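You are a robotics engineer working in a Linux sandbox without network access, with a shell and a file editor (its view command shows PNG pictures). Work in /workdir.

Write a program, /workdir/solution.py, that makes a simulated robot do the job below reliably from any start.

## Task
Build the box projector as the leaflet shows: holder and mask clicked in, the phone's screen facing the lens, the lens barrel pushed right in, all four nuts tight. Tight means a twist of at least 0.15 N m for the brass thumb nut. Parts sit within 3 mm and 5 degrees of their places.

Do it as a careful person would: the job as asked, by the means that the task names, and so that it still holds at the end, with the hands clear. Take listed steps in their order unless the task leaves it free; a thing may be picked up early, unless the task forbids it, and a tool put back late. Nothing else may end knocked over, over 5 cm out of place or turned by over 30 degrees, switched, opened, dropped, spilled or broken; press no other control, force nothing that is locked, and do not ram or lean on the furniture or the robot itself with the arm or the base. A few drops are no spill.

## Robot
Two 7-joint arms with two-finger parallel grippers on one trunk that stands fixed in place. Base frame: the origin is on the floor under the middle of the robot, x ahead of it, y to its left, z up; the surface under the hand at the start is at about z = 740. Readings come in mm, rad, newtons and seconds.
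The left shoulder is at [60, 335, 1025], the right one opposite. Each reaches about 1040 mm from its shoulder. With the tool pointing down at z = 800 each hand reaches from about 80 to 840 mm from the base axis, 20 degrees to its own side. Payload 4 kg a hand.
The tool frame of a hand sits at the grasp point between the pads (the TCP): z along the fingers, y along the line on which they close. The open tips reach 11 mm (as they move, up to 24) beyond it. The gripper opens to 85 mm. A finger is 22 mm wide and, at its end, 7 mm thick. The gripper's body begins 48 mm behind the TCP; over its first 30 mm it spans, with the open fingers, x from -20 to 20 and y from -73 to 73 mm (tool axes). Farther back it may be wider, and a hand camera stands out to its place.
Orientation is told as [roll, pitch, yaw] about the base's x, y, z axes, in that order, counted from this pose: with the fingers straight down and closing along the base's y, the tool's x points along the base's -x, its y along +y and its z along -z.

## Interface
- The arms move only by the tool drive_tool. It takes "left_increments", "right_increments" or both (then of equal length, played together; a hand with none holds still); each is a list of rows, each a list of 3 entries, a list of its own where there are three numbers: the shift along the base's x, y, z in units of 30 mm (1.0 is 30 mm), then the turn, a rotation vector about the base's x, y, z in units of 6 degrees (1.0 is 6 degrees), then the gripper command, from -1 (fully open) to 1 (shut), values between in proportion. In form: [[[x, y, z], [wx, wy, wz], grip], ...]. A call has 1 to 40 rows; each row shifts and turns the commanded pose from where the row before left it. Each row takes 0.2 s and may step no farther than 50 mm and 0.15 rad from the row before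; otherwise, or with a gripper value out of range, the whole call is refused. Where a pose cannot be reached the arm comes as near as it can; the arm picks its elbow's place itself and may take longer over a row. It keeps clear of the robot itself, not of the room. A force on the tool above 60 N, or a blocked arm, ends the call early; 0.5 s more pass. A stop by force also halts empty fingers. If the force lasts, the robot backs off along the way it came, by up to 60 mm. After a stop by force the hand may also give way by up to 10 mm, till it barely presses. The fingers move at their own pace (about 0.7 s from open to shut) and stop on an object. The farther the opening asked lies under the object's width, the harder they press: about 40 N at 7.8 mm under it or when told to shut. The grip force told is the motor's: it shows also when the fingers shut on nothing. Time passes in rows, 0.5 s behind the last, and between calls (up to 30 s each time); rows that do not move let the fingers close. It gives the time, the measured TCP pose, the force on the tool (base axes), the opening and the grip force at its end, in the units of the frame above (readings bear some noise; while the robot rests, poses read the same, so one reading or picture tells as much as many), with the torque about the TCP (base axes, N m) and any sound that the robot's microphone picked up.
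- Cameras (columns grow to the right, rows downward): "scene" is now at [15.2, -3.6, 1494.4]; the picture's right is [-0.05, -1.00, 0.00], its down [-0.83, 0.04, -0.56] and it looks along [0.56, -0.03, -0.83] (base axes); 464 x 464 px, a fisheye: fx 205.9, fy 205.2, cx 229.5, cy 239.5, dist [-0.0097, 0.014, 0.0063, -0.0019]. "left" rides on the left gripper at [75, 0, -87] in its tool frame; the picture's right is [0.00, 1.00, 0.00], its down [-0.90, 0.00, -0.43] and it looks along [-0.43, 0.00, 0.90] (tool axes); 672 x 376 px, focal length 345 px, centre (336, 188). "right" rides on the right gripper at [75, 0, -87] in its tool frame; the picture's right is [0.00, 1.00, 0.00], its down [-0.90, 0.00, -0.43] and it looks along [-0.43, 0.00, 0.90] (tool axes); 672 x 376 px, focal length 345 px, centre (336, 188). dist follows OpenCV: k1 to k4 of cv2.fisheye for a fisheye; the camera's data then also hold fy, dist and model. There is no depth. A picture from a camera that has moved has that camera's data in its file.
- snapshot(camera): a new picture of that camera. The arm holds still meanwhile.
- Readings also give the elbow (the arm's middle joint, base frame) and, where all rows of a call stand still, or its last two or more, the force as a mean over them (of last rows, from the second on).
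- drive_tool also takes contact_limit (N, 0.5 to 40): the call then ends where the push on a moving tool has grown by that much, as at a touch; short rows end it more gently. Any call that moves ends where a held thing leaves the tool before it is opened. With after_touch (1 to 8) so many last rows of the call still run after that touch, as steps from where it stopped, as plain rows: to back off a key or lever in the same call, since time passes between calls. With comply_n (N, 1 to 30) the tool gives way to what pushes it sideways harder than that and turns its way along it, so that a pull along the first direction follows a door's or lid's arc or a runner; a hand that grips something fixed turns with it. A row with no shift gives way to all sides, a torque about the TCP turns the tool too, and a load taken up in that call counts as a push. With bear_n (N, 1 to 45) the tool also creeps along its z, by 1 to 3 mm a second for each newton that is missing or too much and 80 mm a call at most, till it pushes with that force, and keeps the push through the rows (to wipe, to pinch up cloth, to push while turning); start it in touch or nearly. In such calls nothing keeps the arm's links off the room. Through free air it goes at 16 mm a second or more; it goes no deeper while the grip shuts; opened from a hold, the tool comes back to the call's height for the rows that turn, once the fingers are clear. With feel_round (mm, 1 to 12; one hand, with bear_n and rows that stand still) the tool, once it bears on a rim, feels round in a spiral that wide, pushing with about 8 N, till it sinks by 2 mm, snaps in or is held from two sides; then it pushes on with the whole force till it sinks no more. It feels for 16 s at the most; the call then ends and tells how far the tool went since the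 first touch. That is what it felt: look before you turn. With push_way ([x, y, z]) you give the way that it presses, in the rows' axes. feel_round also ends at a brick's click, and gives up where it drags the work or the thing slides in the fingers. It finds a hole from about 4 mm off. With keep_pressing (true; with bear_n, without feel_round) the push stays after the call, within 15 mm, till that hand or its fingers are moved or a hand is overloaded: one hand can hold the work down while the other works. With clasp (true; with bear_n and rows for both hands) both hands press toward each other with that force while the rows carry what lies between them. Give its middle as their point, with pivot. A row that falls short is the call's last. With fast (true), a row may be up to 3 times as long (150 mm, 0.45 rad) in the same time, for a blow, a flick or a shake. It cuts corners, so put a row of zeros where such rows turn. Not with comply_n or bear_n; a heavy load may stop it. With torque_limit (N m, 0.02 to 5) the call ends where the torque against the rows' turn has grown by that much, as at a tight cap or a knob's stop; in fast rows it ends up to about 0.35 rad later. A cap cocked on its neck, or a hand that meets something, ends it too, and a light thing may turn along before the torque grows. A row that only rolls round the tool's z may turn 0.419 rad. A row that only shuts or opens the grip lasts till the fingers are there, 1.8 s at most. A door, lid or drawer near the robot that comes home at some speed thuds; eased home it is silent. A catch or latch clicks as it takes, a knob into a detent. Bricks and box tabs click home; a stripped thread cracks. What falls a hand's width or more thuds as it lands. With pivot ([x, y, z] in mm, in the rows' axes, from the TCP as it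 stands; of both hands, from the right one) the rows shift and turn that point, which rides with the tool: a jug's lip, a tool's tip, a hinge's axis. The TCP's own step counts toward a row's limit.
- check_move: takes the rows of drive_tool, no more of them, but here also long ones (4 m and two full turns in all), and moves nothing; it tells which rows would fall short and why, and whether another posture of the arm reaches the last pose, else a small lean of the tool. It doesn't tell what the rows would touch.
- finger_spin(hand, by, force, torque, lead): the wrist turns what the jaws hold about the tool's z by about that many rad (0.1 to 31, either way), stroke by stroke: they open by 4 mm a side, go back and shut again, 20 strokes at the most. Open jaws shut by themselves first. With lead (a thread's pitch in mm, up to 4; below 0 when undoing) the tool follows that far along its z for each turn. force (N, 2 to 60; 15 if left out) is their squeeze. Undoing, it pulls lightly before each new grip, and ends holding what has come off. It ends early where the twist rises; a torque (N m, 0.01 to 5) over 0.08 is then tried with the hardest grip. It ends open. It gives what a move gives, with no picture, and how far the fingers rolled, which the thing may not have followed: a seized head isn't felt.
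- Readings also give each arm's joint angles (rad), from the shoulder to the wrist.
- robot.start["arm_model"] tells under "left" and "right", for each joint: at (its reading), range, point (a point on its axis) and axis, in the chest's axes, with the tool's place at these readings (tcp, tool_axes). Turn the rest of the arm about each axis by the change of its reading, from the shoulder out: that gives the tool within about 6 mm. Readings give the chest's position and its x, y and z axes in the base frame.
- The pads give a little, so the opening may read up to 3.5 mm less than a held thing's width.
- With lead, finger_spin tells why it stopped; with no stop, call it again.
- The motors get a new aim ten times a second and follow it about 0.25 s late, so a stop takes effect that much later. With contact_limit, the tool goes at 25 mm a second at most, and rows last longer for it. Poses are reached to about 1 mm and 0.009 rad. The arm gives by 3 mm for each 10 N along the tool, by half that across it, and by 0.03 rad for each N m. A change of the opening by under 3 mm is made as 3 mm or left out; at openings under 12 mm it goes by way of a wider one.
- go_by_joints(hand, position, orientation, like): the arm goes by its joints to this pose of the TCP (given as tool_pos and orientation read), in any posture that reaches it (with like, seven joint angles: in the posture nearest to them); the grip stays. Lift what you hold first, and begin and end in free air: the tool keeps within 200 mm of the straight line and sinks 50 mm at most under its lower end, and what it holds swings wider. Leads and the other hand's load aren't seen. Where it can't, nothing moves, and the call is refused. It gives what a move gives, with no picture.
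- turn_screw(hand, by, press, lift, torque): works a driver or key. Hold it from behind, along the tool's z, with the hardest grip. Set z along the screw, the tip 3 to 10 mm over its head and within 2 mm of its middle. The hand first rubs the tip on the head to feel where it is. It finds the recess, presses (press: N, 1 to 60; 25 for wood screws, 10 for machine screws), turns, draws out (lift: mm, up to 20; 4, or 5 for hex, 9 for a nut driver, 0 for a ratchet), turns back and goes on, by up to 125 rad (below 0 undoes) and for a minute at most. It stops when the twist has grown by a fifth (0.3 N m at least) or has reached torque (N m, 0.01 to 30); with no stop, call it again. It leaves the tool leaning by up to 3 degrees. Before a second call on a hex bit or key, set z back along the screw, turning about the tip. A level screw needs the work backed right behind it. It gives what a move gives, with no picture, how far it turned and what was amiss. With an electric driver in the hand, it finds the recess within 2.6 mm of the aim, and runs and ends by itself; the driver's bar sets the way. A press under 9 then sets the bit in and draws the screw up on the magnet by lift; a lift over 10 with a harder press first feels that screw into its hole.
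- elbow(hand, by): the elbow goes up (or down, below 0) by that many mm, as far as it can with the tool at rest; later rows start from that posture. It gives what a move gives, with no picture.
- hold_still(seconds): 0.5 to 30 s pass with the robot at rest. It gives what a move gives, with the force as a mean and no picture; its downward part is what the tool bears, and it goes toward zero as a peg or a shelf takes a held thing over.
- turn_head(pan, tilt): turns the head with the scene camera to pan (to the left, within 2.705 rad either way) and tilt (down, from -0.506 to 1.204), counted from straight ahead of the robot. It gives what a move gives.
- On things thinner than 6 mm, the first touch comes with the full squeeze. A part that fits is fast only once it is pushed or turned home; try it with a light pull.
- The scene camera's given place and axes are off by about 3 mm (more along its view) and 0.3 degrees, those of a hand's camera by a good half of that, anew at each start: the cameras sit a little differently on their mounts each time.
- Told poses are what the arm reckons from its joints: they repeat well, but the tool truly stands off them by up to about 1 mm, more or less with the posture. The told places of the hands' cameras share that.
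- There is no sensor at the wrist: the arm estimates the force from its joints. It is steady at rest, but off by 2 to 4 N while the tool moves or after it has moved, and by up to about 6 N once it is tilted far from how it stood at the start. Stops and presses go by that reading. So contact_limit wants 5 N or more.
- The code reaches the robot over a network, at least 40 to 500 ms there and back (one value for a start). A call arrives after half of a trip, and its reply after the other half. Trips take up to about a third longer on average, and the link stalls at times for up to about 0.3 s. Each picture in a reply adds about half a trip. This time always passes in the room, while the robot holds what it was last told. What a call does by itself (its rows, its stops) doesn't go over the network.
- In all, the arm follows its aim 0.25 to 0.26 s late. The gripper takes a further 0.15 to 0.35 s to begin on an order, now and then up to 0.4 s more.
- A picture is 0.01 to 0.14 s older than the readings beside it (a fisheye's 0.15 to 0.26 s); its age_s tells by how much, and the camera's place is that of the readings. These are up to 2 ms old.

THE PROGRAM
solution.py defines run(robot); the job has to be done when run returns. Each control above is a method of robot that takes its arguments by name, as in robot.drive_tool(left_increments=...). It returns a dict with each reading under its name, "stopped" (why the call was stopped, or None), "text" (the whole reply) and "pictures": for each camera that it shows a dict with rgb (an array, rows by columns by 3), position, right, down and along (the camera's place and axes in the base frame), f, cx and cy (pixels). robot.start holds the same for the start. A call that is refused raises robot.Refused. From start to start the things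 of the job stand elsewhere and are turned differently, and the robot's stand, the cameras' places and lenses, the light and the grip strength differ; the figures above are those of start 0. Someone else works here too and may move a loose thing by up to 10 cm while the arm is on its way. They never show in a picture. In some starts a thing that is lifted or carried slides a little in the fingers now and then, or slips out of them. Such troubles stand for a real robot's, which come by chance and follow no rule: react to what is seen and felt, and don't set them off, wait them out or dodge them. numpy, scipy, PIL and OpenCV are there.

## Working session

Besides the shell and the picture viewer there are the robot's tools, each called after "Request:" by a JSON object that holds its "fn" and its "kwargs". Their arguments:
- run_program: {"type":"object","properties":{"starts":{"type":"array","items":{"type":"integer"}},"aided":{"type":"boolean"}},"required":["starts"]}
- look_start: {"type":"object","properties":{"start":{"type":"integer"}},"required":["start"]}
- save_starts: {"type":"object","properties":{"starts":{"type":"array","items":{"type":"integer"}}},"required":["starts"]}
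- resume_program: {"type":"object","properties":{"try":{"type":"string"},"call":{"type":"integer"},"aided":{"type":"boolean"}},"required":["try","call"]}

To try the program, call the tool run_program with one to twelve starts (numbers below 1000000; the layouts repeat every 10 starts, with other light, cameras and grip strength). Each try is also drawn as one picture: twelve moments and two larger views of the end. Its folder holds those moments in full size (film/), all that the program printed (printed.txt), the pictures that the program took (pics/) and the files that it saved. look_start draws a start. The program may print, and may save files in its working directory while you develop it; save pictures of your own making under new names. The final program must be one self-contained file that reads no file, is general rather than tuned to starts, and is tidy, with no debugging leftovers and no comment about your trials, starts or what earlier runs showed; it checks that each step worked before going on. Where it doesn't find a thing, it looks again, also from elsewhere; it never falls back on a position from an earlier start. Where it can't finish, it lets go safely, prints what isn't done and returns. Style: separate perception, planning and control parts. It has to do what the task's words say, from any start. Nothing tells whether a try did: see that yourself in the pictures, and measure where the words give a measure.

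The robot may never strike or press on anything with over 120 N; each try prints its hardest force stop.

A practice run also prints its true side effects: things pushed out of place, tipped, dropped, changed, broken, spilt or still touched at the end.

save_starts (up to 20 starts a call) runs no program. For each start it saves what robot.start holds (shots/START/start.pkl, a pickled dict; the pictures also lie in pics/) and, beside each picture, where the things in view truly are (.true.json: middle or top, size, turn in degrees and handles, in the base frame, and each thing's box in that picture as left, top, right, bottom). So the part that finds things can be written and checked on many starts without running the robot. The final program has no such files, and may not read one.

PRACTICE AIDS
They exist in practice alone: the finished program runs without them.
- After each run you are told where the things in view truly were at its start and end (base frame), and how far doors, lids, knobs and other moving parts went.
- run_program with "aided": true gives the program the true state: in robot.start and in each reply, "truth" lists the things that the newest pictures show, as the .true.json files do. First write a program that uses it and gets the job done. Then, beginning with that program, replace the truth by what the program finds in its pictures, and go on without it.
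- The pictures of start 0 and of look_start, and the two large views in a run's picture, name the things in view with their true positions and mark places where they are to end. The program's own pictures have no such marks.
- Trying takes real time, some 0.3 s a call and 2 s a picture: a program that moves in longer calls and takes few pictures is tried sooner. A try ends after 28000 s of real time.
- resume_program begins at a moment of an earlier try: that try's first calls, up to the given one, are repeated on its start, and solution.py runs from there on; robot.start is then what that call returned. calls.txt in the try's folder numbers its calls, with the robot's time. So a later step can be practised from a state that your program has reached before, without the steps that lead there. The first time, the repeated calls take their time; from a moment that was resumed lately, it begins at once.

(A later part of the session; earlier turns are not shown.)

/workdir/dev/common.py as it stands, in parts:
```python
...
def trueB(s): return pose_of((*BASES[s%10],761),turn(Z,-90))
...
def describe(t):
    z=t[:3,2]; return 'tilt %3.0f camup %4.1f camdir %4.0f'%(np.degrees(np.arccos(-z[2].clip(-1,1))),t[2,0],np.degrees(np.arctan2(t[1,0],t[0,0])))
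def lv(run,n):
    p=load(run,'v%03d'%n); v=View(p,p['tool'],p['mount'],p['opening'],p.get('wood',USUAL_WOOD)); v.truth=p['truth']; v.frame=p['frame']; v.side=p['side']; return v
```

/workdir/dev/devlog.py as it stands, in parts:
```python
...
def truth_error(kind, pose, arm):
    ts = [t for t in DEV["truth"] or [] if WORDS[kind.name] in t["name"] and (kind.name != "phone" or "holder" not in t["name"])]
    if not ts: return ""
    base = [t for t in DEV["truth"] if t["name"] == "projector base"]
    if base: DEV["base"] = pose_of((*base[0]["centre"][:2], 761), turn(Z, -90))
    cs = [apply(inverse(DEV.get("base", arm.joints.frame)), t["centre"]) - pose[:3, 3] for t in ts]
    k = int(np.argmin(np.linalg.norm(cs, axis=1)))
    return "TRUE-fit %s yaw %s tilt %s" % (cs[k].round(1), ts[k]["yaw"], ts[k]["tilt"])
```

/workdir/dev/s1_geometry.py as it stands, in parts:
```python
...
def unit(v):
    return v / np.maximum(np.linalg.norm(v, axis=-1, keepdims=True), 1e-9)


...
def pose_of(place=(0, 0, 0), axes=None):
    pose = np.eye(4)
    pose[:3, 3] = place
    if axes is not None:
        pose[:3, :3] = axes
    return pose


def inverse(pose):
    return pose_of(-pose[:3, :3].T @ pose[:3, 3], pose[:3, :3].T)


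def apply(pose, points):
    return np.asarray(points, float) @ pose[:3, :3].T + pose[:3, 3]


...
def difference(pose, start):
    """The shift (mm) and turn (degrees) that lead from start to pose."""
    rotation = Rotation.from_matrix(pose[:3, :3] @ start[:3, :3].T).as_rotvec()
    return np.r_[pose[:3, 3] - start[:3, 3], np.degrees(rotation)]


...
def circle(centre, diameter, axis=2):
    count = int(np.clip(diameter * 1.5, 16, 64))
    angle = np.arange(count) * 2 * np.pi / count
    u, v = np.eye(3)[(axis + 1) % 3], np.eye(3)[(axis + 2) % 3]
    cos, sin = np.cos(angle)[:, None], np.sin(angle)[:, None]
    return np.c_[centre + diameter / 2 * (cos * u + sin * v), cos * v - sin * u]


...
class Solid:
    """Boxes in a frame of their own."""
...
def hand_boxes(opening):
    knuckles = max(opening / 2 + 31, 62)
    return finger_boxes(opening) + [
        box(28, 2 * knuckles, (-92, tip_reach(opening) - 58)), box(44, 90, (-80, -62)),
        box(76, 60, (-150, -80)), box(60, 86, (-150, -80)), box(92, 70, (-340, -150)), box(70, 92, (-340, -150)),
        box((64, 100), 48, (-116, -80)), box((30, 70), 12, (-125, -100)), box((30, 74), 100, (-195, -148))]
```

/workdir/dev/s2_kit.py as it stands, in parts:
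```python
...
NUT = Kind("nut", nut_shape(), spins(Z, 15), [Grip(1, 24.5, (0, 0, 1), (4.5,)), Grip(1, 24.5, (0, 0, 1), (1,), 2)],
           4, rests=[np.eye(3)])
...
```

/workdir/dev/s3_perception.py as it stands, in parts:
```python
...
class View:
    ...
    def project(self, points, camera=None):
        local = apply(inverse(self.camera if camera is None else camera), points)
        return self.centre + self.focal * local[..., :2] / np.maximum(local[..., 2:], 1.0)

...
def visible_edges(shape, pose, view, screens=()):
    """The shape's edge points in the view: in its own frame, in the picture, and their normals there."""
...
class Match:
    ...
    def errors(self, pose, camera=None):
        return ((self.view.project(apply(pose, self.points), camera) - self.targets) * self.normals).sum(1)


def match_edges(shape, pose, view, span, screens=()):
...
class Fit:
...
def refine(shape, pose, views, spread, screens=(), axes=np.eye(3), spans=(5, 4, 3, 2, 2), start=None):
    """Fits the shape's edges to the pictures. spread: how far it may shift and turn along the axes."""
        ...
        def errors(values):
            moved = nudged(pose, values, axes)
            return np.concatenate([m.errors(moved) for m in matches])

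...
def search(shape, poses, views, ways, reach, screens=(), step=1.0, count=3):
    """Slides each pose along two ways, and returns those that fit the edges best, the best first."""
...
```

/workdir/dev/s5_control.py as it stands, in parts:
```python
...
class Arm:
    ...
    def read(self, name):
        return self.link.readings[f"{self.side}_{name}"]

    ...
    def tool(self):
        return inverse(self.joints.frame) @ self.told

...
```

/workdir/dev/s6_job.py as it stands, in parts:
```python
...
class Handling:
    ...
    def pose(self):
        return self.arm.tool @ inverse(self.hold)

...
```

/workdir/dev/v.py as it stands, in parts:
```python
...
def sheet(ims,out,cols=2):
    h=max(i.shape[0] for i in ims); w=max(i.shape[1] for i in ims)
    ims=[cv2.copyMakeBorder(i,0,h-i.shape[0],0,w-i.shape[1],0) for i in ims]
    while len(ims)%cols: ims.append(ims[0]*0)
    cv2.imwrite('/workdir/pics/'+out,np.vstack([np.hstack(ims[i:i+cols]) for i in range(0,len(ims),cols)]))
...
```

```bash
cd /workdir; dev/lg 015 103 67 2000 | grep -v '] \. ' | grep -v ' rack \|anchor\|detected' | sed 's/TRUE-fit/T/; s/ yaw.*tilt/ t/' | cut -c1-150 | awk '/CARRY/{print; next} /sight|HOME|RETRY|TROUBLE|spun|REFUSED/{print}' | cut -c1-150 | head -130
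```

```text
[67 174] CARRY holder left [-74.93 150.11 3.98] -> [-62. 0. 7.3]
[84 241] sight holder slid [0.01 -0.32 -0.16 0.11 -0.1 -0.04] off [0.16 -0.09 121.81 0.26 -0.19 -0.08] q 0.74 450 T [-0.4 1. 0.4] t 0
[88 249] sight holder slid [-0.05 0.18 -0.36 0.09 0.1 0.04] off [-0.18 0.16 14.26 0.18 0.52 0.03] q 0.77 435 T [0.2 1.1 0.5] t 0
[95 261] HOME holder [-0.02 0.07 -0.11 0.09 0.29 0.05] q 0.91 432 T [-0.4 1. 0.3] t 0
[95 261] CARRY phone left [105. 155.24 16.91] -> [-62. 0. 35.5]
[112 303] sight phone slid [0.07 -0.44 0.05 0.28 0.01 0.06] off [0.95 -0.26 106.64 0.25 -0.19 -0.04] q 0.70 351 T [-0.4 0.8 -0.7] t 90
[116 310] sight phone slid [0.08 0.13 -0.4 -0.08 0.15 0.16] off [0.28 -0.86 21.78 -0.02 0.44 0.02] q 0.74 352 T [0.1 0.6 -0.6] t 90
[122 320] sight phone slid [0.08 -0.04 0.13 0. 0.27 0.19] off [0.03 0.01 0.45 0.22 0.06 0.06] q 0.62 284 T [0.3 0.8 -0.4] t 90
[127 328] HOME phone [-0.22 0.24 0.46 0.17 1.55 -0.04] q 0.75 456 T [0.4 0.7 -0.1] t 90
[127 328] CARRY mask right [365.01 -67.9 28.88] -> [12. 0. 32.]
[148 377] sight mask slid [-0.1 0.78 -0.93 -0.1 0.04 -0.02] off [1.15 1.02 121.58 -0.14 -0.07 -0.05] q 0.75 486 T [0.1 0.9 0.2] t 0
[152 384] sight mask slid [-0.21 0.07 0.81 0.19 0.06 -0.16] off [1.05 -0.2 15.03 0.43 0.09 -0.21] q 0.66 421 T [-0.1 0.2 -1.] t 0
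[160 398] HOME mask [-0.17 0.45 0.63 0.69 0.44 0.35] q 0.80 565 T [0. 0. 0.] t 0
[160 398] CARRY post left [-410.96 -59.23 26.88] -> [98. 70. 37.]
[179 438] sight post slid [0.28 -0.39 0.51 -0.56 -0.6 -0.07] off [0.19 -1. 117.3 -0.93 -0.52 -0.19] q 0.71 200 T [-1.2 1. 0.7] t 1
[183 442] sight post slid [0.2 -0.37 -0.94 0.18 -0.43 -0.32] off [-0.56 -0.13 94.23 0.25 0.01 -0.49] q 0.66 214 T [-0.4 1.1 1.8] t 1
[188 449] sight post slid [0.2 -0.3 -0.78 0.18 -0.38 -0.27] off [-0.03 -0.56 85.89 0.13 0.05 -0.02] q 0.75 220 T [-1. 1.6 2.1] t 0
[193 460] sight post slid [0.14 0.23 1.01 -0.63 -0.24 0.16] off [0.29 -0.53 0.75 -0.61 0.09 0.52] q 0.88 158 T [-0.3 1.5 2.2] t 1
[198 466] HOME post [0.26 -0.67 -0.31 -0.56 0.09 -0.09] q 0.85 297 T [0. 1. 0.] t 0
[198 466] CARRY post left [-395.94 -118.47 19.07] -> [-98. 70. 37.]
[214 497] sight post slid [0.24 0.04 -0.29 0.13 -0.15 -0.2] off [-0.18 0.29 115.74 0.29 0.22 0.13] q 0.70 261 T [0.2 0.7 1.3] t 0
[218 502] sight post slid [-0.03 0.07 -0.08 0.13 -0.05 -0.3] off [0.05 -0.22 95.5 -0.11 0.06 -0.49] q 0.65 261 T [-0. 0.2 0.5] t 0
[223 509] sight post slid [-0.14 0.05 -0.23 0.17 -0.06 -0.23] off [-0.45 0.08 84.37 0.05 -0.51 0.07] q 0.66 260 T [-0.6 -0.1 0.6] t 1
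[228 519] sight post slid [-0.6 0. -0.93 -0.01 -0.26 0.22] off [-0.79 0.17 -1.33 -0.13 -0.56 0.53] q 0.71 114 T [0.8 0.8 1.3] t 1
[233 526] HOME post [-0.42 0.08 -1.12 -0.02 0.69 0.16] q 0.75 231 T [0. 1. 0.] t 0
[233 526] CARRY post left [-65.41 -221.71 19.82] -> [98. -70. 37.]
[249 554] sight post slid [-0.53 -0.16 -0.85 -0.28 -0.24 -0.22] off [0.05 0.09 117.14 -0.25 -0.54 -0.02] q 0.70 266 T [1. -0.1 0.9] t 1
[253 559] sight post slid [0.28 -0.1 0.46 -0.17 0.11 -0.26] off [0.29 -0.07 96.13 0.28 0.3 -0.12] q 0.76 264 T [0.7 0.1 0.9] t 0
[258 565] sight post slid [-0.03 -0.09 -0.04 -0.17 0. -0.25] off [-0.15 0.18 85.31 -0.21 0.17 -0.11] q 0.78 262 T [0.2 0.8 0.7] t 1
[263 574] sight post slid [-0.34 0.04 -0.22 -0.05 0.16 -0.37] off [-0.74 0.27 2.07 -0.09 0.23 -0.37] q 0.84 183 T [1.7 0.7 0.9] t 1
[268 581] sight post slid [-0.01 0.04 0.2 -0.07 0.2 -0.42] off [-0.74 0.19 2.46 -0.03 0.17 0.08] q 0.83 184 T [1.7 0.8 0.5] t 1
[273 587] sight post slid [-0.17 0.04 -0.23 -0.1 0.1 -0.4] off [-0.75 0.32 2.03 -0.01 0.47 0.09] q 0.78 181 T [1.8 0.7 1.] t 0
[278 594] sight post slid [-0.16 0.01 0.53 -0.2 0.83 -0.38] off [-0.54 0.46 2.66 0.16 0.83 -0.12] q 0.80 182 T [1.5 0.5 0.3] t 0
[283 600] sight post slid [-0.47 0. -1.25 -0.04 -0.19 -0.28] off [-0.75 -0.1 1.45 0.21 0.04 0.03] q 0.81 184 T [1.7 0.1 1.5] t 0
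[288 608] HOME post [-1.57 -0.04 2.16 0.18 0.43 -0.33] q 0.93 312 T [1. 0. 3.] t 1
[288 608] CARRY post left [-316.39 -128.45 19.63] -> [-98. -70. 37.]
[304 634] sight post slid [-1.29 -0.22 -2.33 -0.43 -0.25 -0.41] off [-0.95 0.07 114.21 -0.37 -0.43 -0.41] q 0.84 273 T [1. -0.1 1.8] t 1
[308 638] sight post slid [0.11 -0.22 0.12 -0.48 0.01 -0.14] off [0.11 -0.51 95.21 -0.07 0.1 0.3] q 0.84 270 T [0.9 0.5 0.8] t 0
[313 644] sight post slid [-0.13 -0.22 -0.19 -0.42 -0.04 -0.13] off [-0.28 -0.44 84.61 0.05 0.05 -0.16] q 0.77 270 T [1.3 0.4 1.4] t 0
[318 654] sight post slid [-0.15 -0.08 -0.29 -0.31 -0.11 -0.49] off [-0.8 0.47 -1.58 0.15 -0.07 -0.59] q 0.80 157 T [1.8 -0.5 1.6] t 0
[323 660] HOME post [-0.81 0.54 -1.48 0.26 0.52 -0.6] q 0.86 275 T [1. 0. 0.] t 0
[323 660] CARRY blue panel right [334.89 132.25 25.99] -> [0. 70. 38.]
[342 706] sight blue panel slid [0.83 0.17 -0.92 0.36 0.42 0.07] off [1.13 -0.04 114.12 0.24 0.42 -0.07] q 0.81 263 T [-0.1 1. 0.9] t 0
[346 711] sight blue panel slid [-0.04 -0.04 -0.33 0.03 -0.47 0.05] off [0.25 0.17 82.11 0. -0.52 -0.1] q 0.78 270 T [-0.3 0.8 0.9] t 1
[351 717] sight blue panel slid [-0.13 -0.08 0.15 -0.03 -0.08 0.04] off [0.12 -0.13 72.39 -0.27 0.16 0.27] q 0.80 258 T [-0.1 1.1 1.6] t 0
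[356 727] sight blue panel slid [1.85 0.12 0.16 0.19 0.07 -0.02] off [1.76 0.31 -0.63 -0.07 0.15 0.22] q 0.95 126 T [-1.8 0.7 0.6] t 0
[361 733] HOME blue panel [-0.01 1.65 -0.65 2.74 0.12 0.26] q 0.94 204 T [0. 0. 0.] t 0
[361 733] CARRY blue panel right [335.02 176.26 25.98] -> [0. -70. 38.]
[377 761] sight blue panel slid [0.46 -0.11 0.06 -0.14 -0.19 0.04] off [0.37 0.42 113.73 -0.13 -0.03 -0.02] q 0.83 247 T [0.6 0.6 0.3] t 0
[381 766] sight blue panel slid [-0.5 -0.07 -1.21 -0.01 0.98 0.] off [-1.15 0.12 81.36 -0. 0.94 -0.11] q 0.81 230 T [1.1 0.9 1.6] t 0
[386 772] sight blue panel slid [1.05 -0.06 -0.51 0.13 -0.37 -0.08] off [1.24 -0.19 72.14 0.46 -0.22 -0.22] q 0.80 215 T [-0.2 0.2 1.9] t 1
[391 782] sight blue panel slid [-0.56 0.06 1.67 0.17 -1.45 -0.03] off [0.17 0.41 0.41 0.27 -1.15 0.24] q 0.84 78 T [-0.2 0.6 -0.4] t 0
[396 788] HOME blue panel [-0. 0.54 -0.15 0.39 -0.48 0.38] q 0.82 219 T [1. 1. 0.] t 0
[396 788] CARRY lens panel right [365.02 15. 25.73] -> [98. 0. 38.]
[412 818] sight lens panel slid [0.31 -0.2 -0.31 0.06 -0.75 0.19] off [-0.18 0.2 113.23 0. -0.59 0.24] q 0.91 430 T [0.2 0.8 0.8] t 1
[416 823] sight lens panel slid [0.2 -0.05 0.1 -0.09 -0.58 0.12] off [0.57 0.07 82.1 0.08 -0.09 -0.23] q 0.79 425 T [0.4 0.9 0.9] t 0
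[421 829] sight lens panel slid [0.27 0.25 -0.29 -0.26 -0.73 0.11] off [-0.17 0.31 71.86 -0.18 -0.25 -0.23] q 0.84 401 T [0.2 0.7 1.1] t 0
[426 839] sight lens panel slid [0.23 -0.95 0.37 0.8 -0.63 0.07] off [0.15 -1.63 -0.55 1.01 -0.04 0.26] q 0.80 201 T [0.9 1.6 0.6] t 0
[431 846] HOME lens panel [-0.12 -2.14 -1.28 0.22 -0.4 0.11] q 0.85 274 T [0. 0. 0.] t 0
[431 846] CARRY plain red panel right [365. 86.26 26.01] -> [-98. 0. 38.]
[448 883] sight plain red panel slid [0.69 -0.67 -0.47 0.36 -1.2 -0.1] off [0.73 -0.11 112.6 0.58 -1.09 0.12] q 0.76 288 T [-0.7 1.1 0.4] t 0
[452 889] sight plain red panel slid [0.71 -0.49 0.45 -0.56 -1.2 0.01] off [0.46 -0.59 83.39 -0.31 -0.24 -0.3] q 0.74 295 T [-0.5 1.6 0.6] t 1
[454 894] RETRY
[458 897] sight plain red panel slid [0.51 0.89 0.03 -0.04 -0.93 -0.09] off [-1.38 1.07 83.96 -0.53 0.5 0.22] q 0.72 274 T [-0.6 0.9 0.] t 1
[463 904] sight plain red panel slid [0.08 0.07 0.43 -0.22 -0.27 -0.06] off [0.02 -0.65 73.01 -0.19 0.9 0.33] q 0.75 245 T [-0. 0.7 -0.] t 1
[468 914] sight plain red panel slid [0.07 0. 0.19 -0.07 -0.21 -0.04] off [-0.28 0.75 0.28 -0.04 0.37 0.09] q 0.79 85 T [0.3 0.2 -0.3] t 1
[473 921] HOME plain red panel [1.25 0. 0.27 0. -2.85 0.02] q 0.82 156 T [0. 1. 0.] t 0
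[473 921] CARRY lens barrel right [224.82 -48.92 20.69] -> [95. 0. 38.]
[490 958] sight lens barrel slid [-0.27 0.02 0.38 -0. 0.46 -0.14] off [46.89 0.42 -0.15 -0. 0.55 0.1] q 0.72 201 T [0.1 0.6 0.2] t 90
[494 962] sight lens barrel slid [0.05 0.02 -0.11 -0. -0.02 -0.12] off [38.09 0.11 0.62 0.15 0.01 0.14] q 0.75 195 T [0.9 0.9 0.4] t 90
[499 968] sight lens barrel slid [0.14 0.01 0.07 -0. -0.63 -0.2] off [29.87 0.61 -0.68 -0.19 -0.73 -0.35] q 0.80 118 T [0.1 0.4 0.7] t 90
[504 977] sight lens barrel slid [-0.04 -0.02 -0.14 -0. 0.65 -0.22] off [-1.1 0.86 -0.71 -0.14 0.2 -0.01] q 0.84 162 T [-0.9 0.1 -0.3] t 90
[509 984] HOME lens barrel [-0.32 0.87 -0.56 0. -0.94 0.1] q 0.78 156 T [-1. 1. -1.] t 90
[509 984] CARRY lid left [-398.74 103.91 0.05] -> [0. 0. 89.]
[529 1030] sight lid slid [-2.42 -0.4 -0.05 0.9 0.25 0.08] off [-3.02 -0.09 37.51 0.82 0.27 -0.05] q 0.72 421 T [1. 0.1 1.5] t 0
[533 1035] sight lid slid [0.02 -0.44 0.11 0.89 0.07 0.11] off [-0.29 -0.03 14.7 0.42 0.17 -0.13] q 0.61 403 T [1.3 0. 1.3] t 0
[535 1044] RETRY
[539 1047] sight lid slid [0.01 -0.46 -0.02 1.16 0.09 0.19] off [0.93 0.77 17.38 0.29 0.25 0.81] q 0.67 402 T [1.1 0.2 0.6] t 0
[545 1056] sight lid slid [0.17 -0.45 0.03 1.36 0.16 0.29] off [-0.74 0.18 -0.8 0.21 0.12 0.06] q 0.70 346 T [1.7 -0.2 0.8] t 0
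[550 1062] HOME lid [0.13 -0.09 -1.09 0.61 0.02 0.11] q 0.73 451 T [1. 0. 0.] t 0
[550 1062] CARRY nut left [-194.75 -182.73 -12.37] -> [98. 70. 88.]
[566 1099] sight nut slid [-0.1 -0.42 1.09 -1.36 -0.24 -0.] off [-10.45 -19.77 34.87 -1.17 -0.33 -0.05] q 0.68 79 T [-0.6 1.8 1.1] t 5
[570 1104] sight nut slid [-0.15 1.82 0.69 6.79 -0.01 -0.04] off [-0.26 1.29 11.56 7.06 0.31 -0.11] q 0.72 78 T [0.3 -0.3 0.4] t 6
[574 1109] sight nut slid [-0.16 -0.59 -0.31 -2.47 -0.13 0.01] off [0.04 -0.14 10.86 0.24 0.13 -0.06] q 0.66 81 T [-0. 0.1 0.1] t 2
[579 1116] sight nut slid [0.12 0.29 -0.1 0.13 0. -0.] off [0.26 0.02 5.1 -0.03 0.04 0.04] q 0.60 79 T [-0.3 -0. -0.1] t 0
[583 1166] spun 3.875 False [0.31 0.9 1.21 1.16 -0.66 0.04] q 0.75 tool [97.34 70.05 115.17] T [-0.3 -0.9 3.8] t 0
[588 1230] spun 12.217 False [0.55 0.4 0.3 1.24 -0.06 0.] q 0.77 tool [98.84 68.68 111.36] T [-0.5 -0.4 2.7] t 0
[593 1294] spun 12.566 False [-0.02 0.81 -1.72 0.99 0.11 -0.] q 0.67 tool [97.94 69.28 110.97] T [0. -0.8 2.7] t 0
[598 1338] spun 5.603 True [-0.82 -0.03 -1.69 -0.15 -0.79 -0.] q 0.74 tool [97.45 69.89 112.28] T [0.8 0. 1.7] t 0
[603 1355] spun 0.017 True [-1.51 0.19 -2.32 -0.36 0.38 -0.] q 0.65 tool [98.25 69.55 112.31] T [1.5 -0.2 2.3] t 0
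[607 1359] HOME nut [-0.72 -0.28 -0.93 -0.95 0.76 0.] q 0.75 162 T [0. 0. 0.] t 0
[607 1359] CARRY nut left [-177.35 -19.08 -4.86] -> [-98. 70. 88.]
[624 1397] sight nut slid [0.46 0.02 -0.48 -0.01 0.86 0.] off [1.22 -0.79 32.1 0.02 0.63 -0.02] q 0.63 121 T [-2.2 -0.2 1.9] t 2
[628 1403] sight nut slid [-0.07 -0.01 0.09 -0.08 -0.68 -0.] off [-0.29 0.56 10.84 0.01 -0.56 0.04] q 0.64 120 T [-2.7 -0.6 2.2] t 1
[633 1410] sight nut slid [0.05 0.04 0.03 -0.01 -1.11 0.] off [1.93 -0.27 3.35 -0.09 -1.27 -0.02] q 0.62 120 T [-2.9 -0.7 1.6] t 0
[637 1479] spun 17.453 False [1.46 0.96 0.99 1.14 -0.6 -0.04] q 0.75 tool [-96.48 70.04 114.73] T [-1.5 -2. 2.] t 0
[642 1543] spun 12.566 False [0.95 1.36 -1.54 1.94 1.1 0.] q 0.77 tool [-96.99 69.96 111.23] T [-1.9 -2.4 2.5] t 0
[647 1586] spun 4.259 True [-0.85 -1.86 -2.62 0.14 2.08 0.] q 0.69 tool [-97.5 69.83 112.03] T [0.8 0.9 2.6] t 0
[652 1602] spun 0.017 True [0.01 -0.97 -1.15 -0.01 0.73 -0.] q 0.83 tool [-98.03 69.07 112.11] T [-0. 1. 1.1] t 0
[656 1607] HOME nut [-0. -0.84 -0.96 -1.68 1.81 0.] q 0.83 164 T [0. 0. 0.] t 0
[656 1607] CARRY nut left [-229.44 63.85 -5.05] -> [98. -70. 88.]
[672 1638] sight nut slid [0.23 -0.93 1.83 -1.77 -0.36 0.01] off [0.76 0.49 34.57 -1.64 -0.09 0.3] q 0.64 84 T [-0.8 -0.5 0.4] t 1
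[676 1644] sight nut slid [-0.01 -0.21 0.23 -0.05 0.09 -0.] off [0.6 -0.1 11.8 -0.14 -0.06 -0.26] q 0.63 85 T [-0.6 -0.9 0.2] t 1
[681 1651] sight nut slid [-0.9 3.47 -4.59 2.7 0.7 0.01] off [-0.43 3.39 0.55 2.72 0.52 0.23] q 0.67 83 T [-0.6 -4.4 4.4] t 0
[681 1651] RETRY
[685 1655] sight nut slid [0.02 -0.01 0.06 0.2 -0.08 -0.01] off [-0.84 3.35 12.52 2.92 0.41 0.22] q 0.69 83 T [-0.2 -3.4 4.5] t 0
[689 1660] sight nut slid [-0.07 0.3 -0.48 0.09 0.08 0.] off [0.27 0.26 11.42 0.36 -0.02 -0.13] q 0.65 84 T [-0.3 -4.3 4.6] t 3
[694 1667] sight nut slid [0.08 -0.21 0.27 -0.59 -0.23 0.] off [0.44 0.03 1.35 -0.75 -0.08 -0.11] q 0.67 83 T [-0.4 -4. 4.7] t 3
[698 1732] spun 13.614 False [1.86 1.63 -0.19 1.83 0.59 -0.11] q 0.84 tool [98.19 -69.83 115.9] T [-1.9 -2.6 3.2] t 0
[703 1796] spun 12.566 False [1.8 1.71 -2.15 1.14 0.51 -0.] q 0.74 tool [98.41 -69.79 111.5] T [-1.8 -2.7 3.2] t 0
[708 1864] spun 9.425 True [-0.48 -0.61 -2.06 -1.36 -0.65 0.] q 0.60 tool [97.66 -70.43 110.55] T [0.5 -0.4 2.1] t 0
[713 1880] spun 0.017 True [-0.68 -0.48 -1.89 0.11 -0.55 -0.] q 0.59 tool [98.19 -70.09 113.24] T [0.7 -0.5 1.9] t 0
[717 1885] HOME nut [0.27 -0.17 -0.42 -0.88 -0.31 0.] q 0.76 163 T [-0. -1. 0.] t 0
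[717 1885] CARRY nut left [-167.52 41.91 -5.04] -> [-98. -70. 88.]
[733 1913] sight nut slid [-0.53 1.9 -1.72 2.43 0.56 -0.] off [-0.44 2.66 31.34 2.28 0.58 0.07] q 0.68 92 T [0.4 -3.7 3.7] t 1
[737 1918] sight nut slid [0.13 -0.54 0.74 -0.38 -0.05 -0.] off [-0.04 -0.69 11.56 -0.16 -0.17 0.03] q 0.68 89 T [0. -2.3 2.4] t 3
[742 1924] sight nut slid [-0.06 0.25 -0.42 -0.1 -0.17 0.] off [-0.26 0.04 2.6 -0.25 -0.39 0.08] q 0.68 91 T [0.3 -3. 3.4] t 3
[746 1948] spun 1.047 False [3.26 1.28 8.8 0.29 0.02 0.07] q 0.26 tool [-98.14 -71.88 113.66] T [-3.3 137.7 -8.8] t 0
[746 1948] TROUBLE the nut is off its rod
[748 1952] CARRY nut left [-98.26 -69.96 90.6] -> [-98. -70. 88.]
[753 1959] TROUBLE the nut is no longer in its place
[837 2150] TROUBLE not found: nut
```

View /workdir/runs/015_start103/film.png

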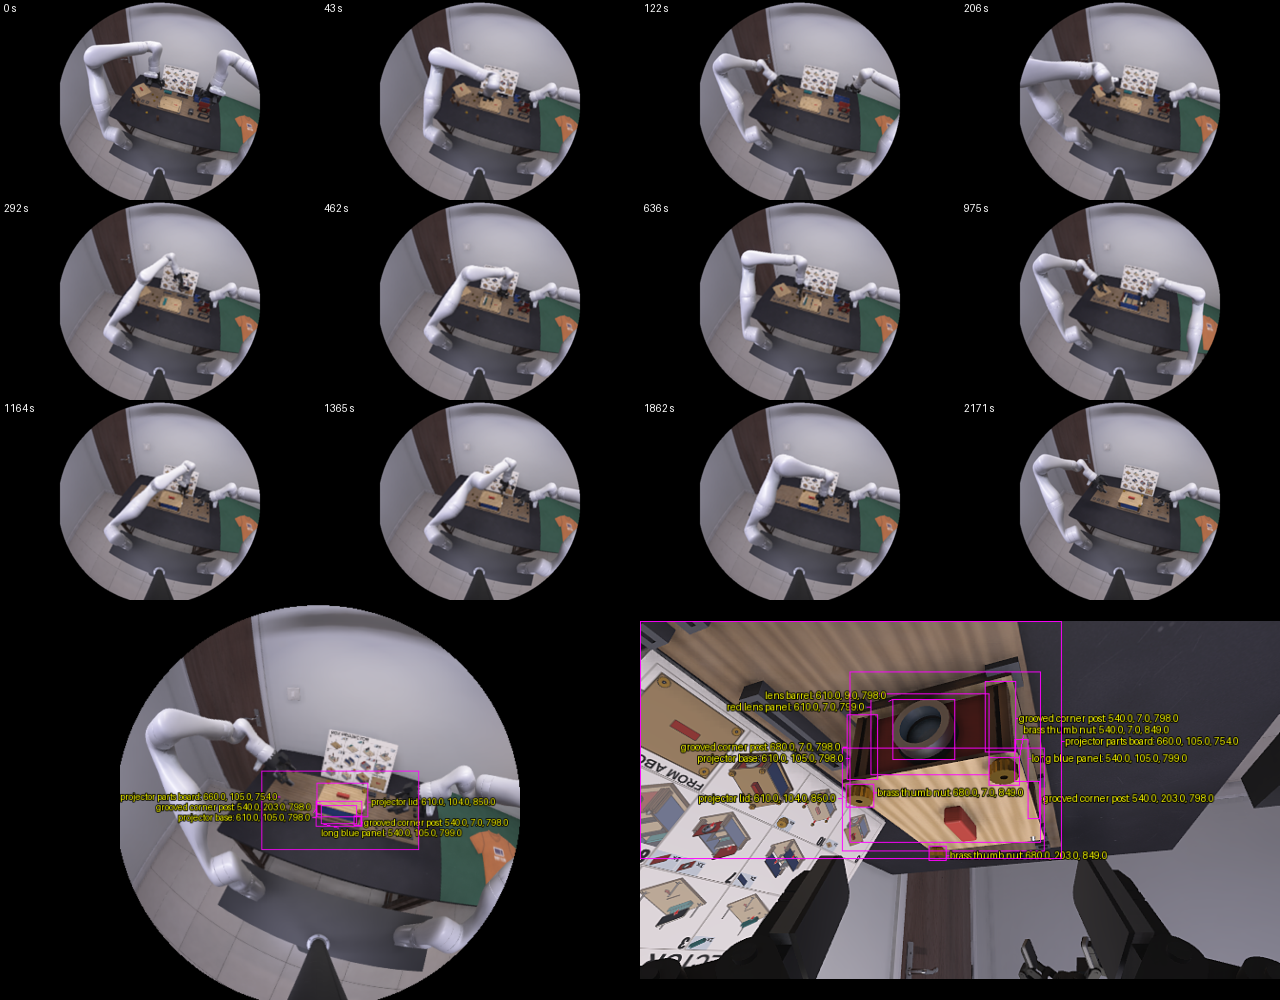

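```bash
cd /workdir; tail -1 runs/015_start103/log.txt; tail -1 runs/015_start104/log.txt; dev/lg 015 103 655 747 | grep "look\|anchor\|finge" | cut -c1-330 | tail -32; dev/lg 015 104 225 300 | cut -c1-200 | grep -v "look" | head -30
```

```text
[839 2171] END real 2769.32802939415
[271 631] END real 879.7356293201447
[707 1864] . look l v234
[708 1864] . look r v235
[708 1864] anchor left [0.66 0.43 0.25 0. 0. 0.07] q 1.00 39
[708 1864] anchor right [-0.19 0.19 -0.02 0.01 0.01 -0.07] q 0.92 88
[710 1878] . finge l {'by': 31, 'force': 15, 'torque': 0.3, 'lead': 1.0} [538.9, 7.0, 875.2] F [1.2, -0.9, -1.5] T [0.13, 0.13, -0.01] o 36.4 q [0.49 0.8 -0.2 1.24 0.16 1.13 0.43] ['fingers rolled: 0.017', 'strokes: 2', 'stopped: the twist at the wrist rose to the torque asked for']
[712 1880] . look l v236
[713 1880] . look r v237
[713 1880] anchor left [-0.29 0.1 -0.59 -0.01 0.01 -0.05] q 1.00 42
[713 1880] anchor right [-0.06 0.14 -0.07 0. 0. 0.01] q 0.91 90
[716 1885] . look l v238
[717 1885] . look r v239
[717 1885] anchor left [-0.11 -0.29 0.06 -0. 0. -0.04] q 1.00 40
[717 1885] anchor right [-0.12 0.01 -0.15 0.01 -0.01 0.01] q 0.90 124
[722 1896] . look l v240
[725 1901] . look l v241
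[732 1913] . look l v242
[733 1913] . look r v243
[733 1913] anchor left [-0.12 -0.08 0.43 -0. 0. 0.02] q 0.99 73
[733 1913] anchor right [0.09 -0.1 0.1 0. 0. 0.05] q 0.90 126
[736 1918] . look l v244
[737 1918] . look r v245
[737 1918] anchor left [-0.01 0.3 0.04 -0. -0. 0.05] q 1.00 61
[737 1918] anchor right [-0.01 0.04 -0.08 -0. -0. 0.01] q 0.91 121
[741 1924] . look l v246
[742 1924] . look r v247
[742 1924] anchor left [-0.01 -0.1 0.33 0. 0. -0.05] q 1.00 67
[742 1924] anchor right [-0.15 -0. -0.08 0. 0. 0.01] q 0.88 121
[743 1946] . finge l {'by': 31, 'force': 15, 'torque': 0.3, 'lead': 1.0} [537.5, 203.6, 876.0] F [-0.8, -0.4, -0.2] T [0.02, -0.18, -0.1] o 0.0 q [-0.18 0.75 -0.73 1.54 0.51 1.09 0.12] ['heard: thud, thud, thud', 'fingers rolled: 1.047', 'strokes: 1', 'stopped: the grip shut on nothing']
[745 1948] . look l v248
[746 1948] . look r v249
[746 1948] anchor left [0. 0. 0. 0. 0. 0.] q 0.00 0
[746 1948] anchor right [0.09 0.01 -0. 0. -0. -0.01] q 0.87 124
[225 547] . go_by l dq 0.01 [440.6, 397.7, 898.3] F [1.0, 0.4, 0.4] T [-0.05, 0.29, -0.17] o 44.0 q [-0.62 0.44 -0.61 1.92 0.33 0.87 -0.35] 
[226 548] . drive l {'contact_limit': 10} [440.8, 396.3, 891.9] F [-1.0, -0.8, 0.3] T [0.12, -0.25, -0.13] o 44.0 q [-0.61 0.45 -0.6 1.93 0.34 0.85 -0.36] 
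[228 550] approach post [-0.22 0.52 0.58 0.12 -0.24 -0.25] q 0.90 161 TRUE-fit [-0.1 -0.8 -1.] yaw -78.0 tilt 0
[229 554] . drive l {'contact_limit': 10} [441.0, 398.0, 849.8] F [-0.4, 0.6, 0.6] T [-0.15, 0.01, -0.03] o 44.0 q [-0.56 0.52 -0.54 1.98 0.4 0.73 -0.41] 
[231 556] approach post [-0.29 0.42 0.52 0. -0.26 -0.32] q 0.91 321 TRUE-fit [-0.1 -0.7 -0.9] yaw -78.0 tilt 0
[232 559] . drive l {'contact_limit': 8.0} [441.4, 397.9, 822.7] F [0.1, 1.0, 0.8] T [-0.05, -0.13, -0.13] o 44.0 q [-0.56 0.58 -0.52 2.01 0.46 0.66 -0.46] 
[233 561] . drive l [441.5, 397.5, 822.8] F [-1.0, 0.8, 0.6] T [-0.11, -0.27, -0.07] o 20.0 q [-0.56 0.58 -0.52 2.01 0.46 0.66 -0.46] 
[234 563] . drive l {'contact_limit': 20} [441.8, 397.5, 846.9] F [-2.2, -0.8, -1.2] T [0.0, -0.39, -0.04] o 20.0 q [-0.58 0.54 -0.56 1.98 0.41 0.73 -0.42] 
[235 565] . drive l [441.1, 398.4, 957.7] F [1.1, 1.1, -0.1] T [-0.19, 0.08, -0.08] o 20.0 q [-0.68 0.35 -0.65 1.81 0.24 1.05 -0.26] 
[236 569] . go_by l dq 0.01 [629.9, 152.7, 956.8] F [0.2, 1.1, -0.8] T [-0.26, -0.13, -0.02] o 20.0 q [-0.07 0.94 -1. 1. 0.76 1.52 0.85] 
[239 571] anchor left [-0.49 -0.21 0.36 -0. 0.01 -0.11] q 0.94 145
[239 571] anchor right [0.09 0.04 0.02 -0.01 0. -0.01] q 0.95 230
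[239 571] sight post slid [-0.3 0.26 -0.3 0.53 0.24 -0.25] off [0.36 0.2 115.83 0.71 0.16 -0.03] q 0.75 262 TRUE-fit [-0.1 -0.4 -1.1] yaw -180.0 tilt 1
[240 575] . drive l {'contact_limit': 10} [630.3, 153.2, 936.2] F [-0.6, -0.8, 0.9] T [0.03, -0.26, 0.02] o 20.0 q [-0.07 0.97 -0.99 1.02 0.76 1.5 0.85] 
[243 576] anchor left [-0.15 0.21 -0.06 0. -0.01 0.05] q 0.95 143
[243 576] anchor right [-0.04 -0.01 0.01 -0. 0. -0.] q 0.95 230
[243 576] sight post slid [0.04 0.21 0.1 0.46 0.07 -0.14] off [-0.28 -0.22 95.1 -0.34 0.24 0.04] q 0.77 261 TRUE-fit [-0.2 -0.1 -1.4] yaw -180.0 tilt 0
[244 580] . drive l [630.4, 153.4, 933.3] F [-0.1, 0.4, 0.4] T [-0.2, -0.01, -0.25] o 20.0 q [-0.09 0.96 -1. 1.04 0.76 1.47 0.84] 
[245 581] . drive l {'contact_limit': 10} [630.4, 153.1, 926.1] F [0.3, -0.7, 1.0] T [0.14, -0.16, -0.05] o 20.0 q [-0.09 0.97 -0.99 1.05 0.76 1.45 0.84] 
[245 581] slide to 85 at [0.69 0.14 84.8 0.18 -0.28 0.04] F [0.3, -0.7, 1.0]
[248 583] anchor left [0.14 0.29 -0.22 0. -0. -0.02] q 0.95 144
[248 583] anchor right [0.05 0.03 0.01 -0. 0. 0.] q 0.94 230
[248 583] sight post slid [0.02 0.21 0.04 0.41 0.01 -0.2] off [0.65 -0.17 85.16 0.13 -0.27 -0.02] q 0.75 261 TRUE-fit [-0.3 -0.5 -1.2] yaw -180.0 tilt 0
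[249 589] . drive l {'contact_limit': 10} [631.0, 153.7, 847.7] F [0.0, 0.1, 0.2] T [-0.04, -0.18, -0.21] o 20.0 q [-0.1 1.06 -0.95 1.16 0.82 1.3 0.78] 
[249 589] slide to 7 at [-0.1 0.28 6.66 0.13 -0.27 -0.02] F [0.0, 0.1, 0.2]
[250 592] . drive l {'contact_limit': 10.0} [630.7, 153.3, 843.3] F [-0.8, -0.6, -0.9] T [0.14, -0.13, -0.03] o 20.0 q [-0.1 1.06 -0.95 1.17 0.82 1.29 0.78] ['stopped in row 9 (left hand): the force o
[250 592] slide to -9.0 at [0.12 0.01 2.26 0.19 -0.04 -0.02] F [-0.8, -0.6, -0.9]
[253 594] anchor left [-0.03 -0.39 0.01 -0.01 0.01 -0.02] q 0.99 82
[253 594] anchor right [0.03 0.06 -0.04 -0. 0. -0.03] q 0.95 228
[253 594] sight post slid [-0.2 0.11 -0.24 0.25 0.02 0.08] off [0.03 0.25 2.41 0.03 -0.03 0.29] q 0.85 120 TRUE-fit [0.3 0.3 -0.5] yaw -180.0 tilt 0
```

```bash
cd /workdir; dev/lg 015 104 253 300 | cut -c1-220 | grep -v "look\|anchor" | head -20; cd dev; cat > t_x.py <<'E'
from common import *
import sys
ims=[]
def crop(v,c,s):
    u=v.project(np.array(c,float)); M=np.array([[s,0,220-s*u[0]],[0,s,165-s*u[1]]]); return cv2.warpAffine(v.rgb[...,::-1].copy(),M,(440,330),flags=cv2.INTER_CUBIC),M
for n in (242,244,246):
  for k in (0,1):
    v=lv('015_start103',n+k); own=lv('015_start103',n)
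    t=min((t for t in own.truth if 'nut' in t['name']),key=lambda t:np.linalg.norm(apply(inverse(own.frame),t['centre'])-own.tool[:3,3]))
    c=apply(inverse(trueB(3)),t['centre']); print(c,t['tilt'],own.tool[:3,3],describe(own.tool))
    im,M=crop(v,c,6 if k else 2.6)
    e,px,_=visible_edges(NUT.shape,pose_of(c),v,[Solid(own and hand_boxes(24),own.tool)] if k else [])
    for u in px@M[:,:2].T+M[:,2]: cv2.circle(im,(int(round(u[0])),int(round(u[1]))),1,(0,255,0),-1)
    ims.append(im)
sheet(ims[::2]+ims[1::2],'v.png',3)
E
python t_x.py
```

```text
[253 594] sight post slid [-0.2 0.11 -0.24 0.25 0.02 0.08] off [0.03 0.25 2.41 0.03 -0.03 0.29] q 0.85 120 TRUE-fit [0.3 0.3 -0.5] yaw -180.0 tilt 0
[254 597] . drive l {'contact_limit': 10} [631.0, 153.3, 845.9] F [-0.1, 0.0, -0.6] T [-0.03, -0.14, -0.12] o 20.0 q [-0.1 1.06 -0.95 1.17 0.82 1.29 0.79] 
[255 600] . drive l {'contact_limit': 13.0} [630.4, 152.9, 840.9] F [0.2, 0.0, 0.5] T [0.06, -0.03, 0.13] o 20.0 q [-0.09 1.06 -0.94 1.17 0.82 1.28 0.78] ['stopped in row 10 (left hand): the force on the tool changed']
[255 600] slide to -10.8 at [0.2 -0.05 -0.39 0.03 0.14 -0.23] F [0.2, 0.0, 0.5]
[258 601] sight post slid [0.05 0.07 -0.06 0.18 -0.16 -0.03] off [0.25 -0.16 -0.33 -0.05 -0.03 -0.32] q 0.79 116 TRUE-fit [0.1 -0.5 -0.6] yaw 180.0 tilt 0
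[259 605] . drive l [630.5, 153.1, 840.9] F [-0.1, 0.6, 0.2] T [-0.23, -0.07, 0.0] o 35.9 q [-0.1 1.06 -0.94 1.18 0.82 1.28 0.79] 
[260 607] . drive l [630.5, 152.5, 911.4] F [-0.5, -0.4, 0.1] T [0.08, -0.23, -0.05] o 35.9 q [-0.09 0.98 -0.97 1.08 0.75 1.41 0.84] 
[263 609] HOME post [0.31 -0.21 -0.1 -0. 0.4 -0.35] q 0.80 234 TRUE-fit [0.3 -0.9 -1.1] yaw 180.0 tilt 0
[263 609] CARRY post right [-211.17 -230.82 18.58] -> [98. -70. 37.]
[264 613] . drive l [630.5, 152.7, 910.9] F [-0.3, 0.3, -0.7] T [-0.36, -0.06, -0.05] o 85.3 q [-0.09 0.98 -0.97 1.08 0.75 1.41 0.84] 
[265 620] . go_by l dq 0.04 [486.3, 279.8, 973.2] F [-0.9, 0.1, 0.6] T [-0.2, -0.18, -0.16] o 85.3 q [-0.76 0.42 -0.56 1.9 -0.57 0.91 -1.27] 
[266 622] . drive r [485.5, -168.6, 972.7] F [-0.2, 1.9, 1.2] T [-0.12, 0.12, -0.15] o 44.0 q [-0.49 0.37 -0.57 1.97 -0.66 0.72 -1.44] 
[266 622] TROUBLE no free way for the arm
[267 624] CARRY post right [-211.17 -230.82 18.58] -> [98. -70. 37.]
[268 626] . drive r [485.5, -168.6, 972.7] F [-0.3, 1.8, 1.1] T [-0.11, 0.11, -0.14] o 44.0 q [-0.49 0.37 -0.57 1.97 -0.66 0.72 -1.44] 
[268 626] TROUBLE no free way for the arm
[269 628] CARRY post right [-211.17 -230.82 18.58] -> [98. -70. 37.]
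[270 629] . drive r [485.5, -168.6, 972.7] F [-0.3, 1.8, 1.1] T [-0.12, 0.11, -0.15] o 44.0 q [-0.49 0.37 -0.57 1.97 -0.66 0.72 -1.44] 
[270 629] TROUBLE no free way for the arm
[271 631] END real 879.7356293201447
[-98. -70. 123.] 1 [-97.87 -69.78 145.38] tilt   0 camup  0.0 camdir  -75
[-98. -70. 123.] 1 [-97.87 -69.78 145.38] tilt   0 camup  0.0 camdir  -75
[-98. -72. 102.] 3 [-97.82 -71.35 124.54] tilt   2 camup  0.0 camdir  -75
[-98. -72. 102.] 3 [-97.82 -71.35 124.54] tilt   2 camup  0.0 camdir  -75
[-98. -72.  94.] 3 [-98.1  -71.11 116.3 ] tilt   2 camup  0.0 camdir  -75
[-98. -72.  94.] 3 [-98.1  -71.11 116.3 ] tilt   2 camup  0.0 camdir  -75
```

View /workdir/pics/v.png

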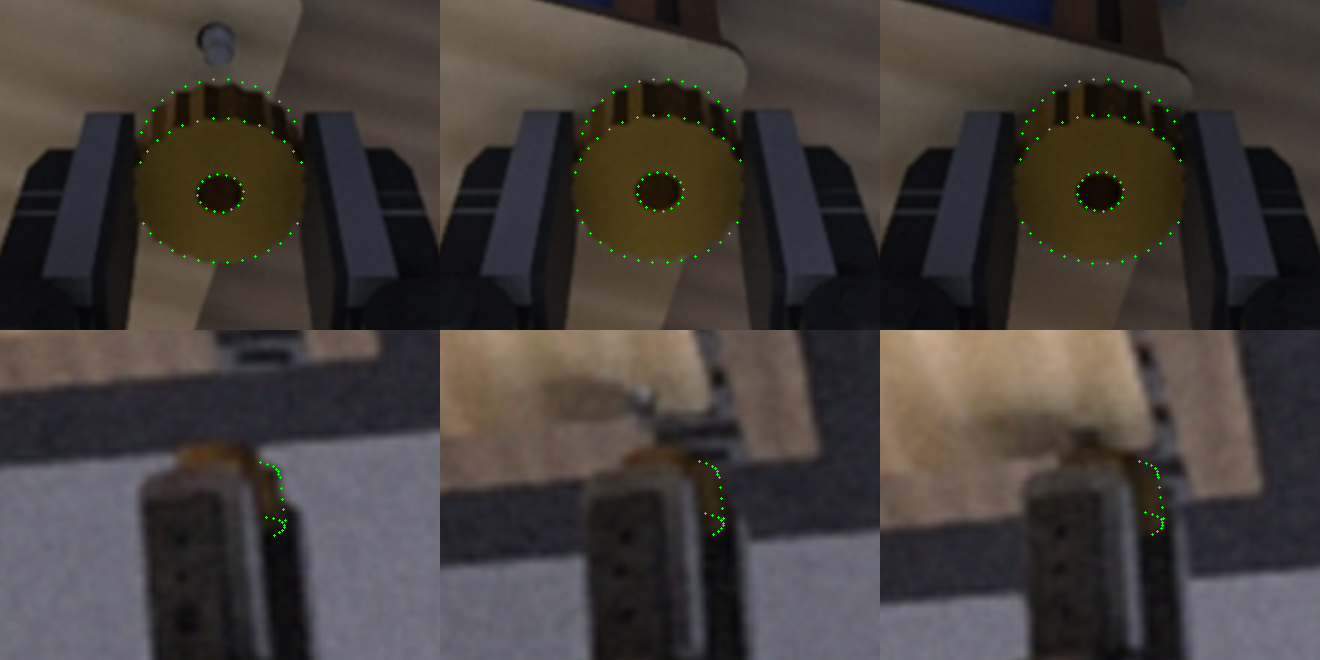

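```bash
cd /workdir/dev; cat > t_x.py <<'E'
from common import *
import re,subprocess
L=open('/workdir/runs/015_start103/log.txt').read().split('\n')
ns=[]; last=[]
for l in L:
    m=re.search(r'look l v(\d+)',l)
    if m: cur=int(m[1])
    if 'sight nut' in l or 'approach nut' in l: ns.append((cur,'sight' in l))
for n,held in ns:
    v=lv('015_start103',n)
    t=min((t for t in v.truth if 'nut' in t['name']),key=lambda t:np.linalg.norm(apply(inverse(v.frame),t['centre'])-v.tool[:3,3]))
    c=apply(inverse(v.frame),t['centre'])
    if t['tilt']>2: continue
    f=refine(NUT.shape,pose_of(c),[v],(2,2,.05,.1,.1,.1))
    m=match_edges(NUT.shape,f.pose,v,2); r=np.linalg.norm(m.points[:,:2],axis=1)
    out=v.project(apply(f.pose,m.points*(1+1/r[:,None]*(1,1,0))))-v.project(apply(f.pose,m.points))
    k=(out*m.normals).sum(1); d=-m.errors(f.pose)/k
    g=lambda s:'%5.2f(%d)'%(np.median(d[s&(m.weights>.3)]) if (s&(m.weights>.3)).any() else 9,(s&(m.weights>.3)).sum())
    near=(apply(f.pose,m.points)-f.pose[:3,3])[:,:2]@unit((v.eye-c)[:2])>0
    top=np.abs(m.points[:,2]-7)<.01; bot=np.abs(m.points[:,2]+4)<.01
    print(n,held,'hole',g(top&(r<5)),'top near',g(top&(r>5)&near),'far',g(top&(r>5)&~near),'bottom',g(bot),'flank',g(~top&~bot), 'free fit',difference(refine(NUT.shape,f.pose,[v],(3,3,3,1,1,1)).pose,f.pose)[:3])
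E
python t_x.py
```

```text
176 False hole -0.35(16) top near  0.37(18) far  0.17(18) bottom -0.44(16) flank  0.01(10) free fit [-0.04  0.16  0.47]
177 False hole -0.19(16) top near  0.22(18) far  0.15(18) bottom -0.14(16) flank -0.04(9) free fit [-0.16 -0.04 -0.06]
182 True hole -0.32(16) top near  0.10(13) far -0.13(12) bottom -0.54(13) flank  9.00(0) free fit [ 0.   -1.75 -2.09]
184 True hole -0.37(16) top near  0.16(13) far  0.13(13) bottom -0.61(13) flank  9.00(0) free fit [-0.11 -1.99 -2.24]
198 False hole -0.39(16) top near  0.24(18) far -0.02(18) bottom -0.39(19) flank -0.20(10) free fit [-0.72 -0.54 -1.65]
199 False hole -0.24(16) top near -0.03(18) far -0.03(18) bottom -0.46(17) flank -0.13(10) free fit [-1.2  -0.82 -2.11]
200 True hole -0.14(16) top near  0.06(15) far -0.30(15) bottom -0.41(15) flank  9.00(0) free fit [ 1.66 -0.   -2.45]
202 True hole -0.17(16) top near  0.06(15) far -0.22(15) bottom -0.43(14) flank  9.00(0) free fit [ 1.67 -0.03 -2.33]
204 True hole -0.20(16) top near -0.02(14) far -0.26(14) bottom -0.28(15) flank  9.00(0) free fit [ 1.18 -0.01 -1.8 ]
216 False hole -0.35(16) top near  0.35(18) far  0.17(18) bottom -0.37(16) flank -0.03(10) free fit [-0.06 -0.11  0.47]
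217 False hole -0.24(16) top near  0.26(18) far  0.16(18) bottom -0.33(15) flank -0.13(10) free fit [ 0.19 -0.74 -1.24]
218 True hole -0.09(16) top near -0.02(14) far -0.19(14) bottom -0.67(14) flank  9.00(0) free fit [-0.67  2.38 -3.18]
220 True hole -0.07(16) top near  0.06(14) far -0.03(14) bottom -0.51(12) flank  9.00(0) free fit [-0.48  2.11 -2.46]
222 True hole -0.14(16) top near  0.04(14) far -0.07(14) bottom -0.66(13) flank  9.00(0) free fit [-0.6   2.18 -2.69]
224 True hole -0.06(16) top near  0.06(14) far -0.12(14) bottom -0.67(13) flank  9.00(0) free fit [-0.53  2.33 -2.83]
240 False hole -0.02(16) top near  0.04(18) far -0.05(18) bottom -0.45(13) flank  0.01(10) free fit [ 0.02 -0.07  0.03]
241 False hole -0.16(16) top near -0.01(18) far -0.21(18) bottom -0.21(19) flank -0.06(10) free fit [-0.75  0.34 -1.4 ]
242 True hole -0.09(16) top near -0.00(13) far -0.16(14) bottom -0.77(14) flank  9.00(0) free fit [-0.5   2.18 -2.84]
250 False hole -0.18(16) top near -0.02(15) far -0.12(16) bottom -0.44(17) flank  0.28(5) free fit [-1.38  2.23 -3.55]
```

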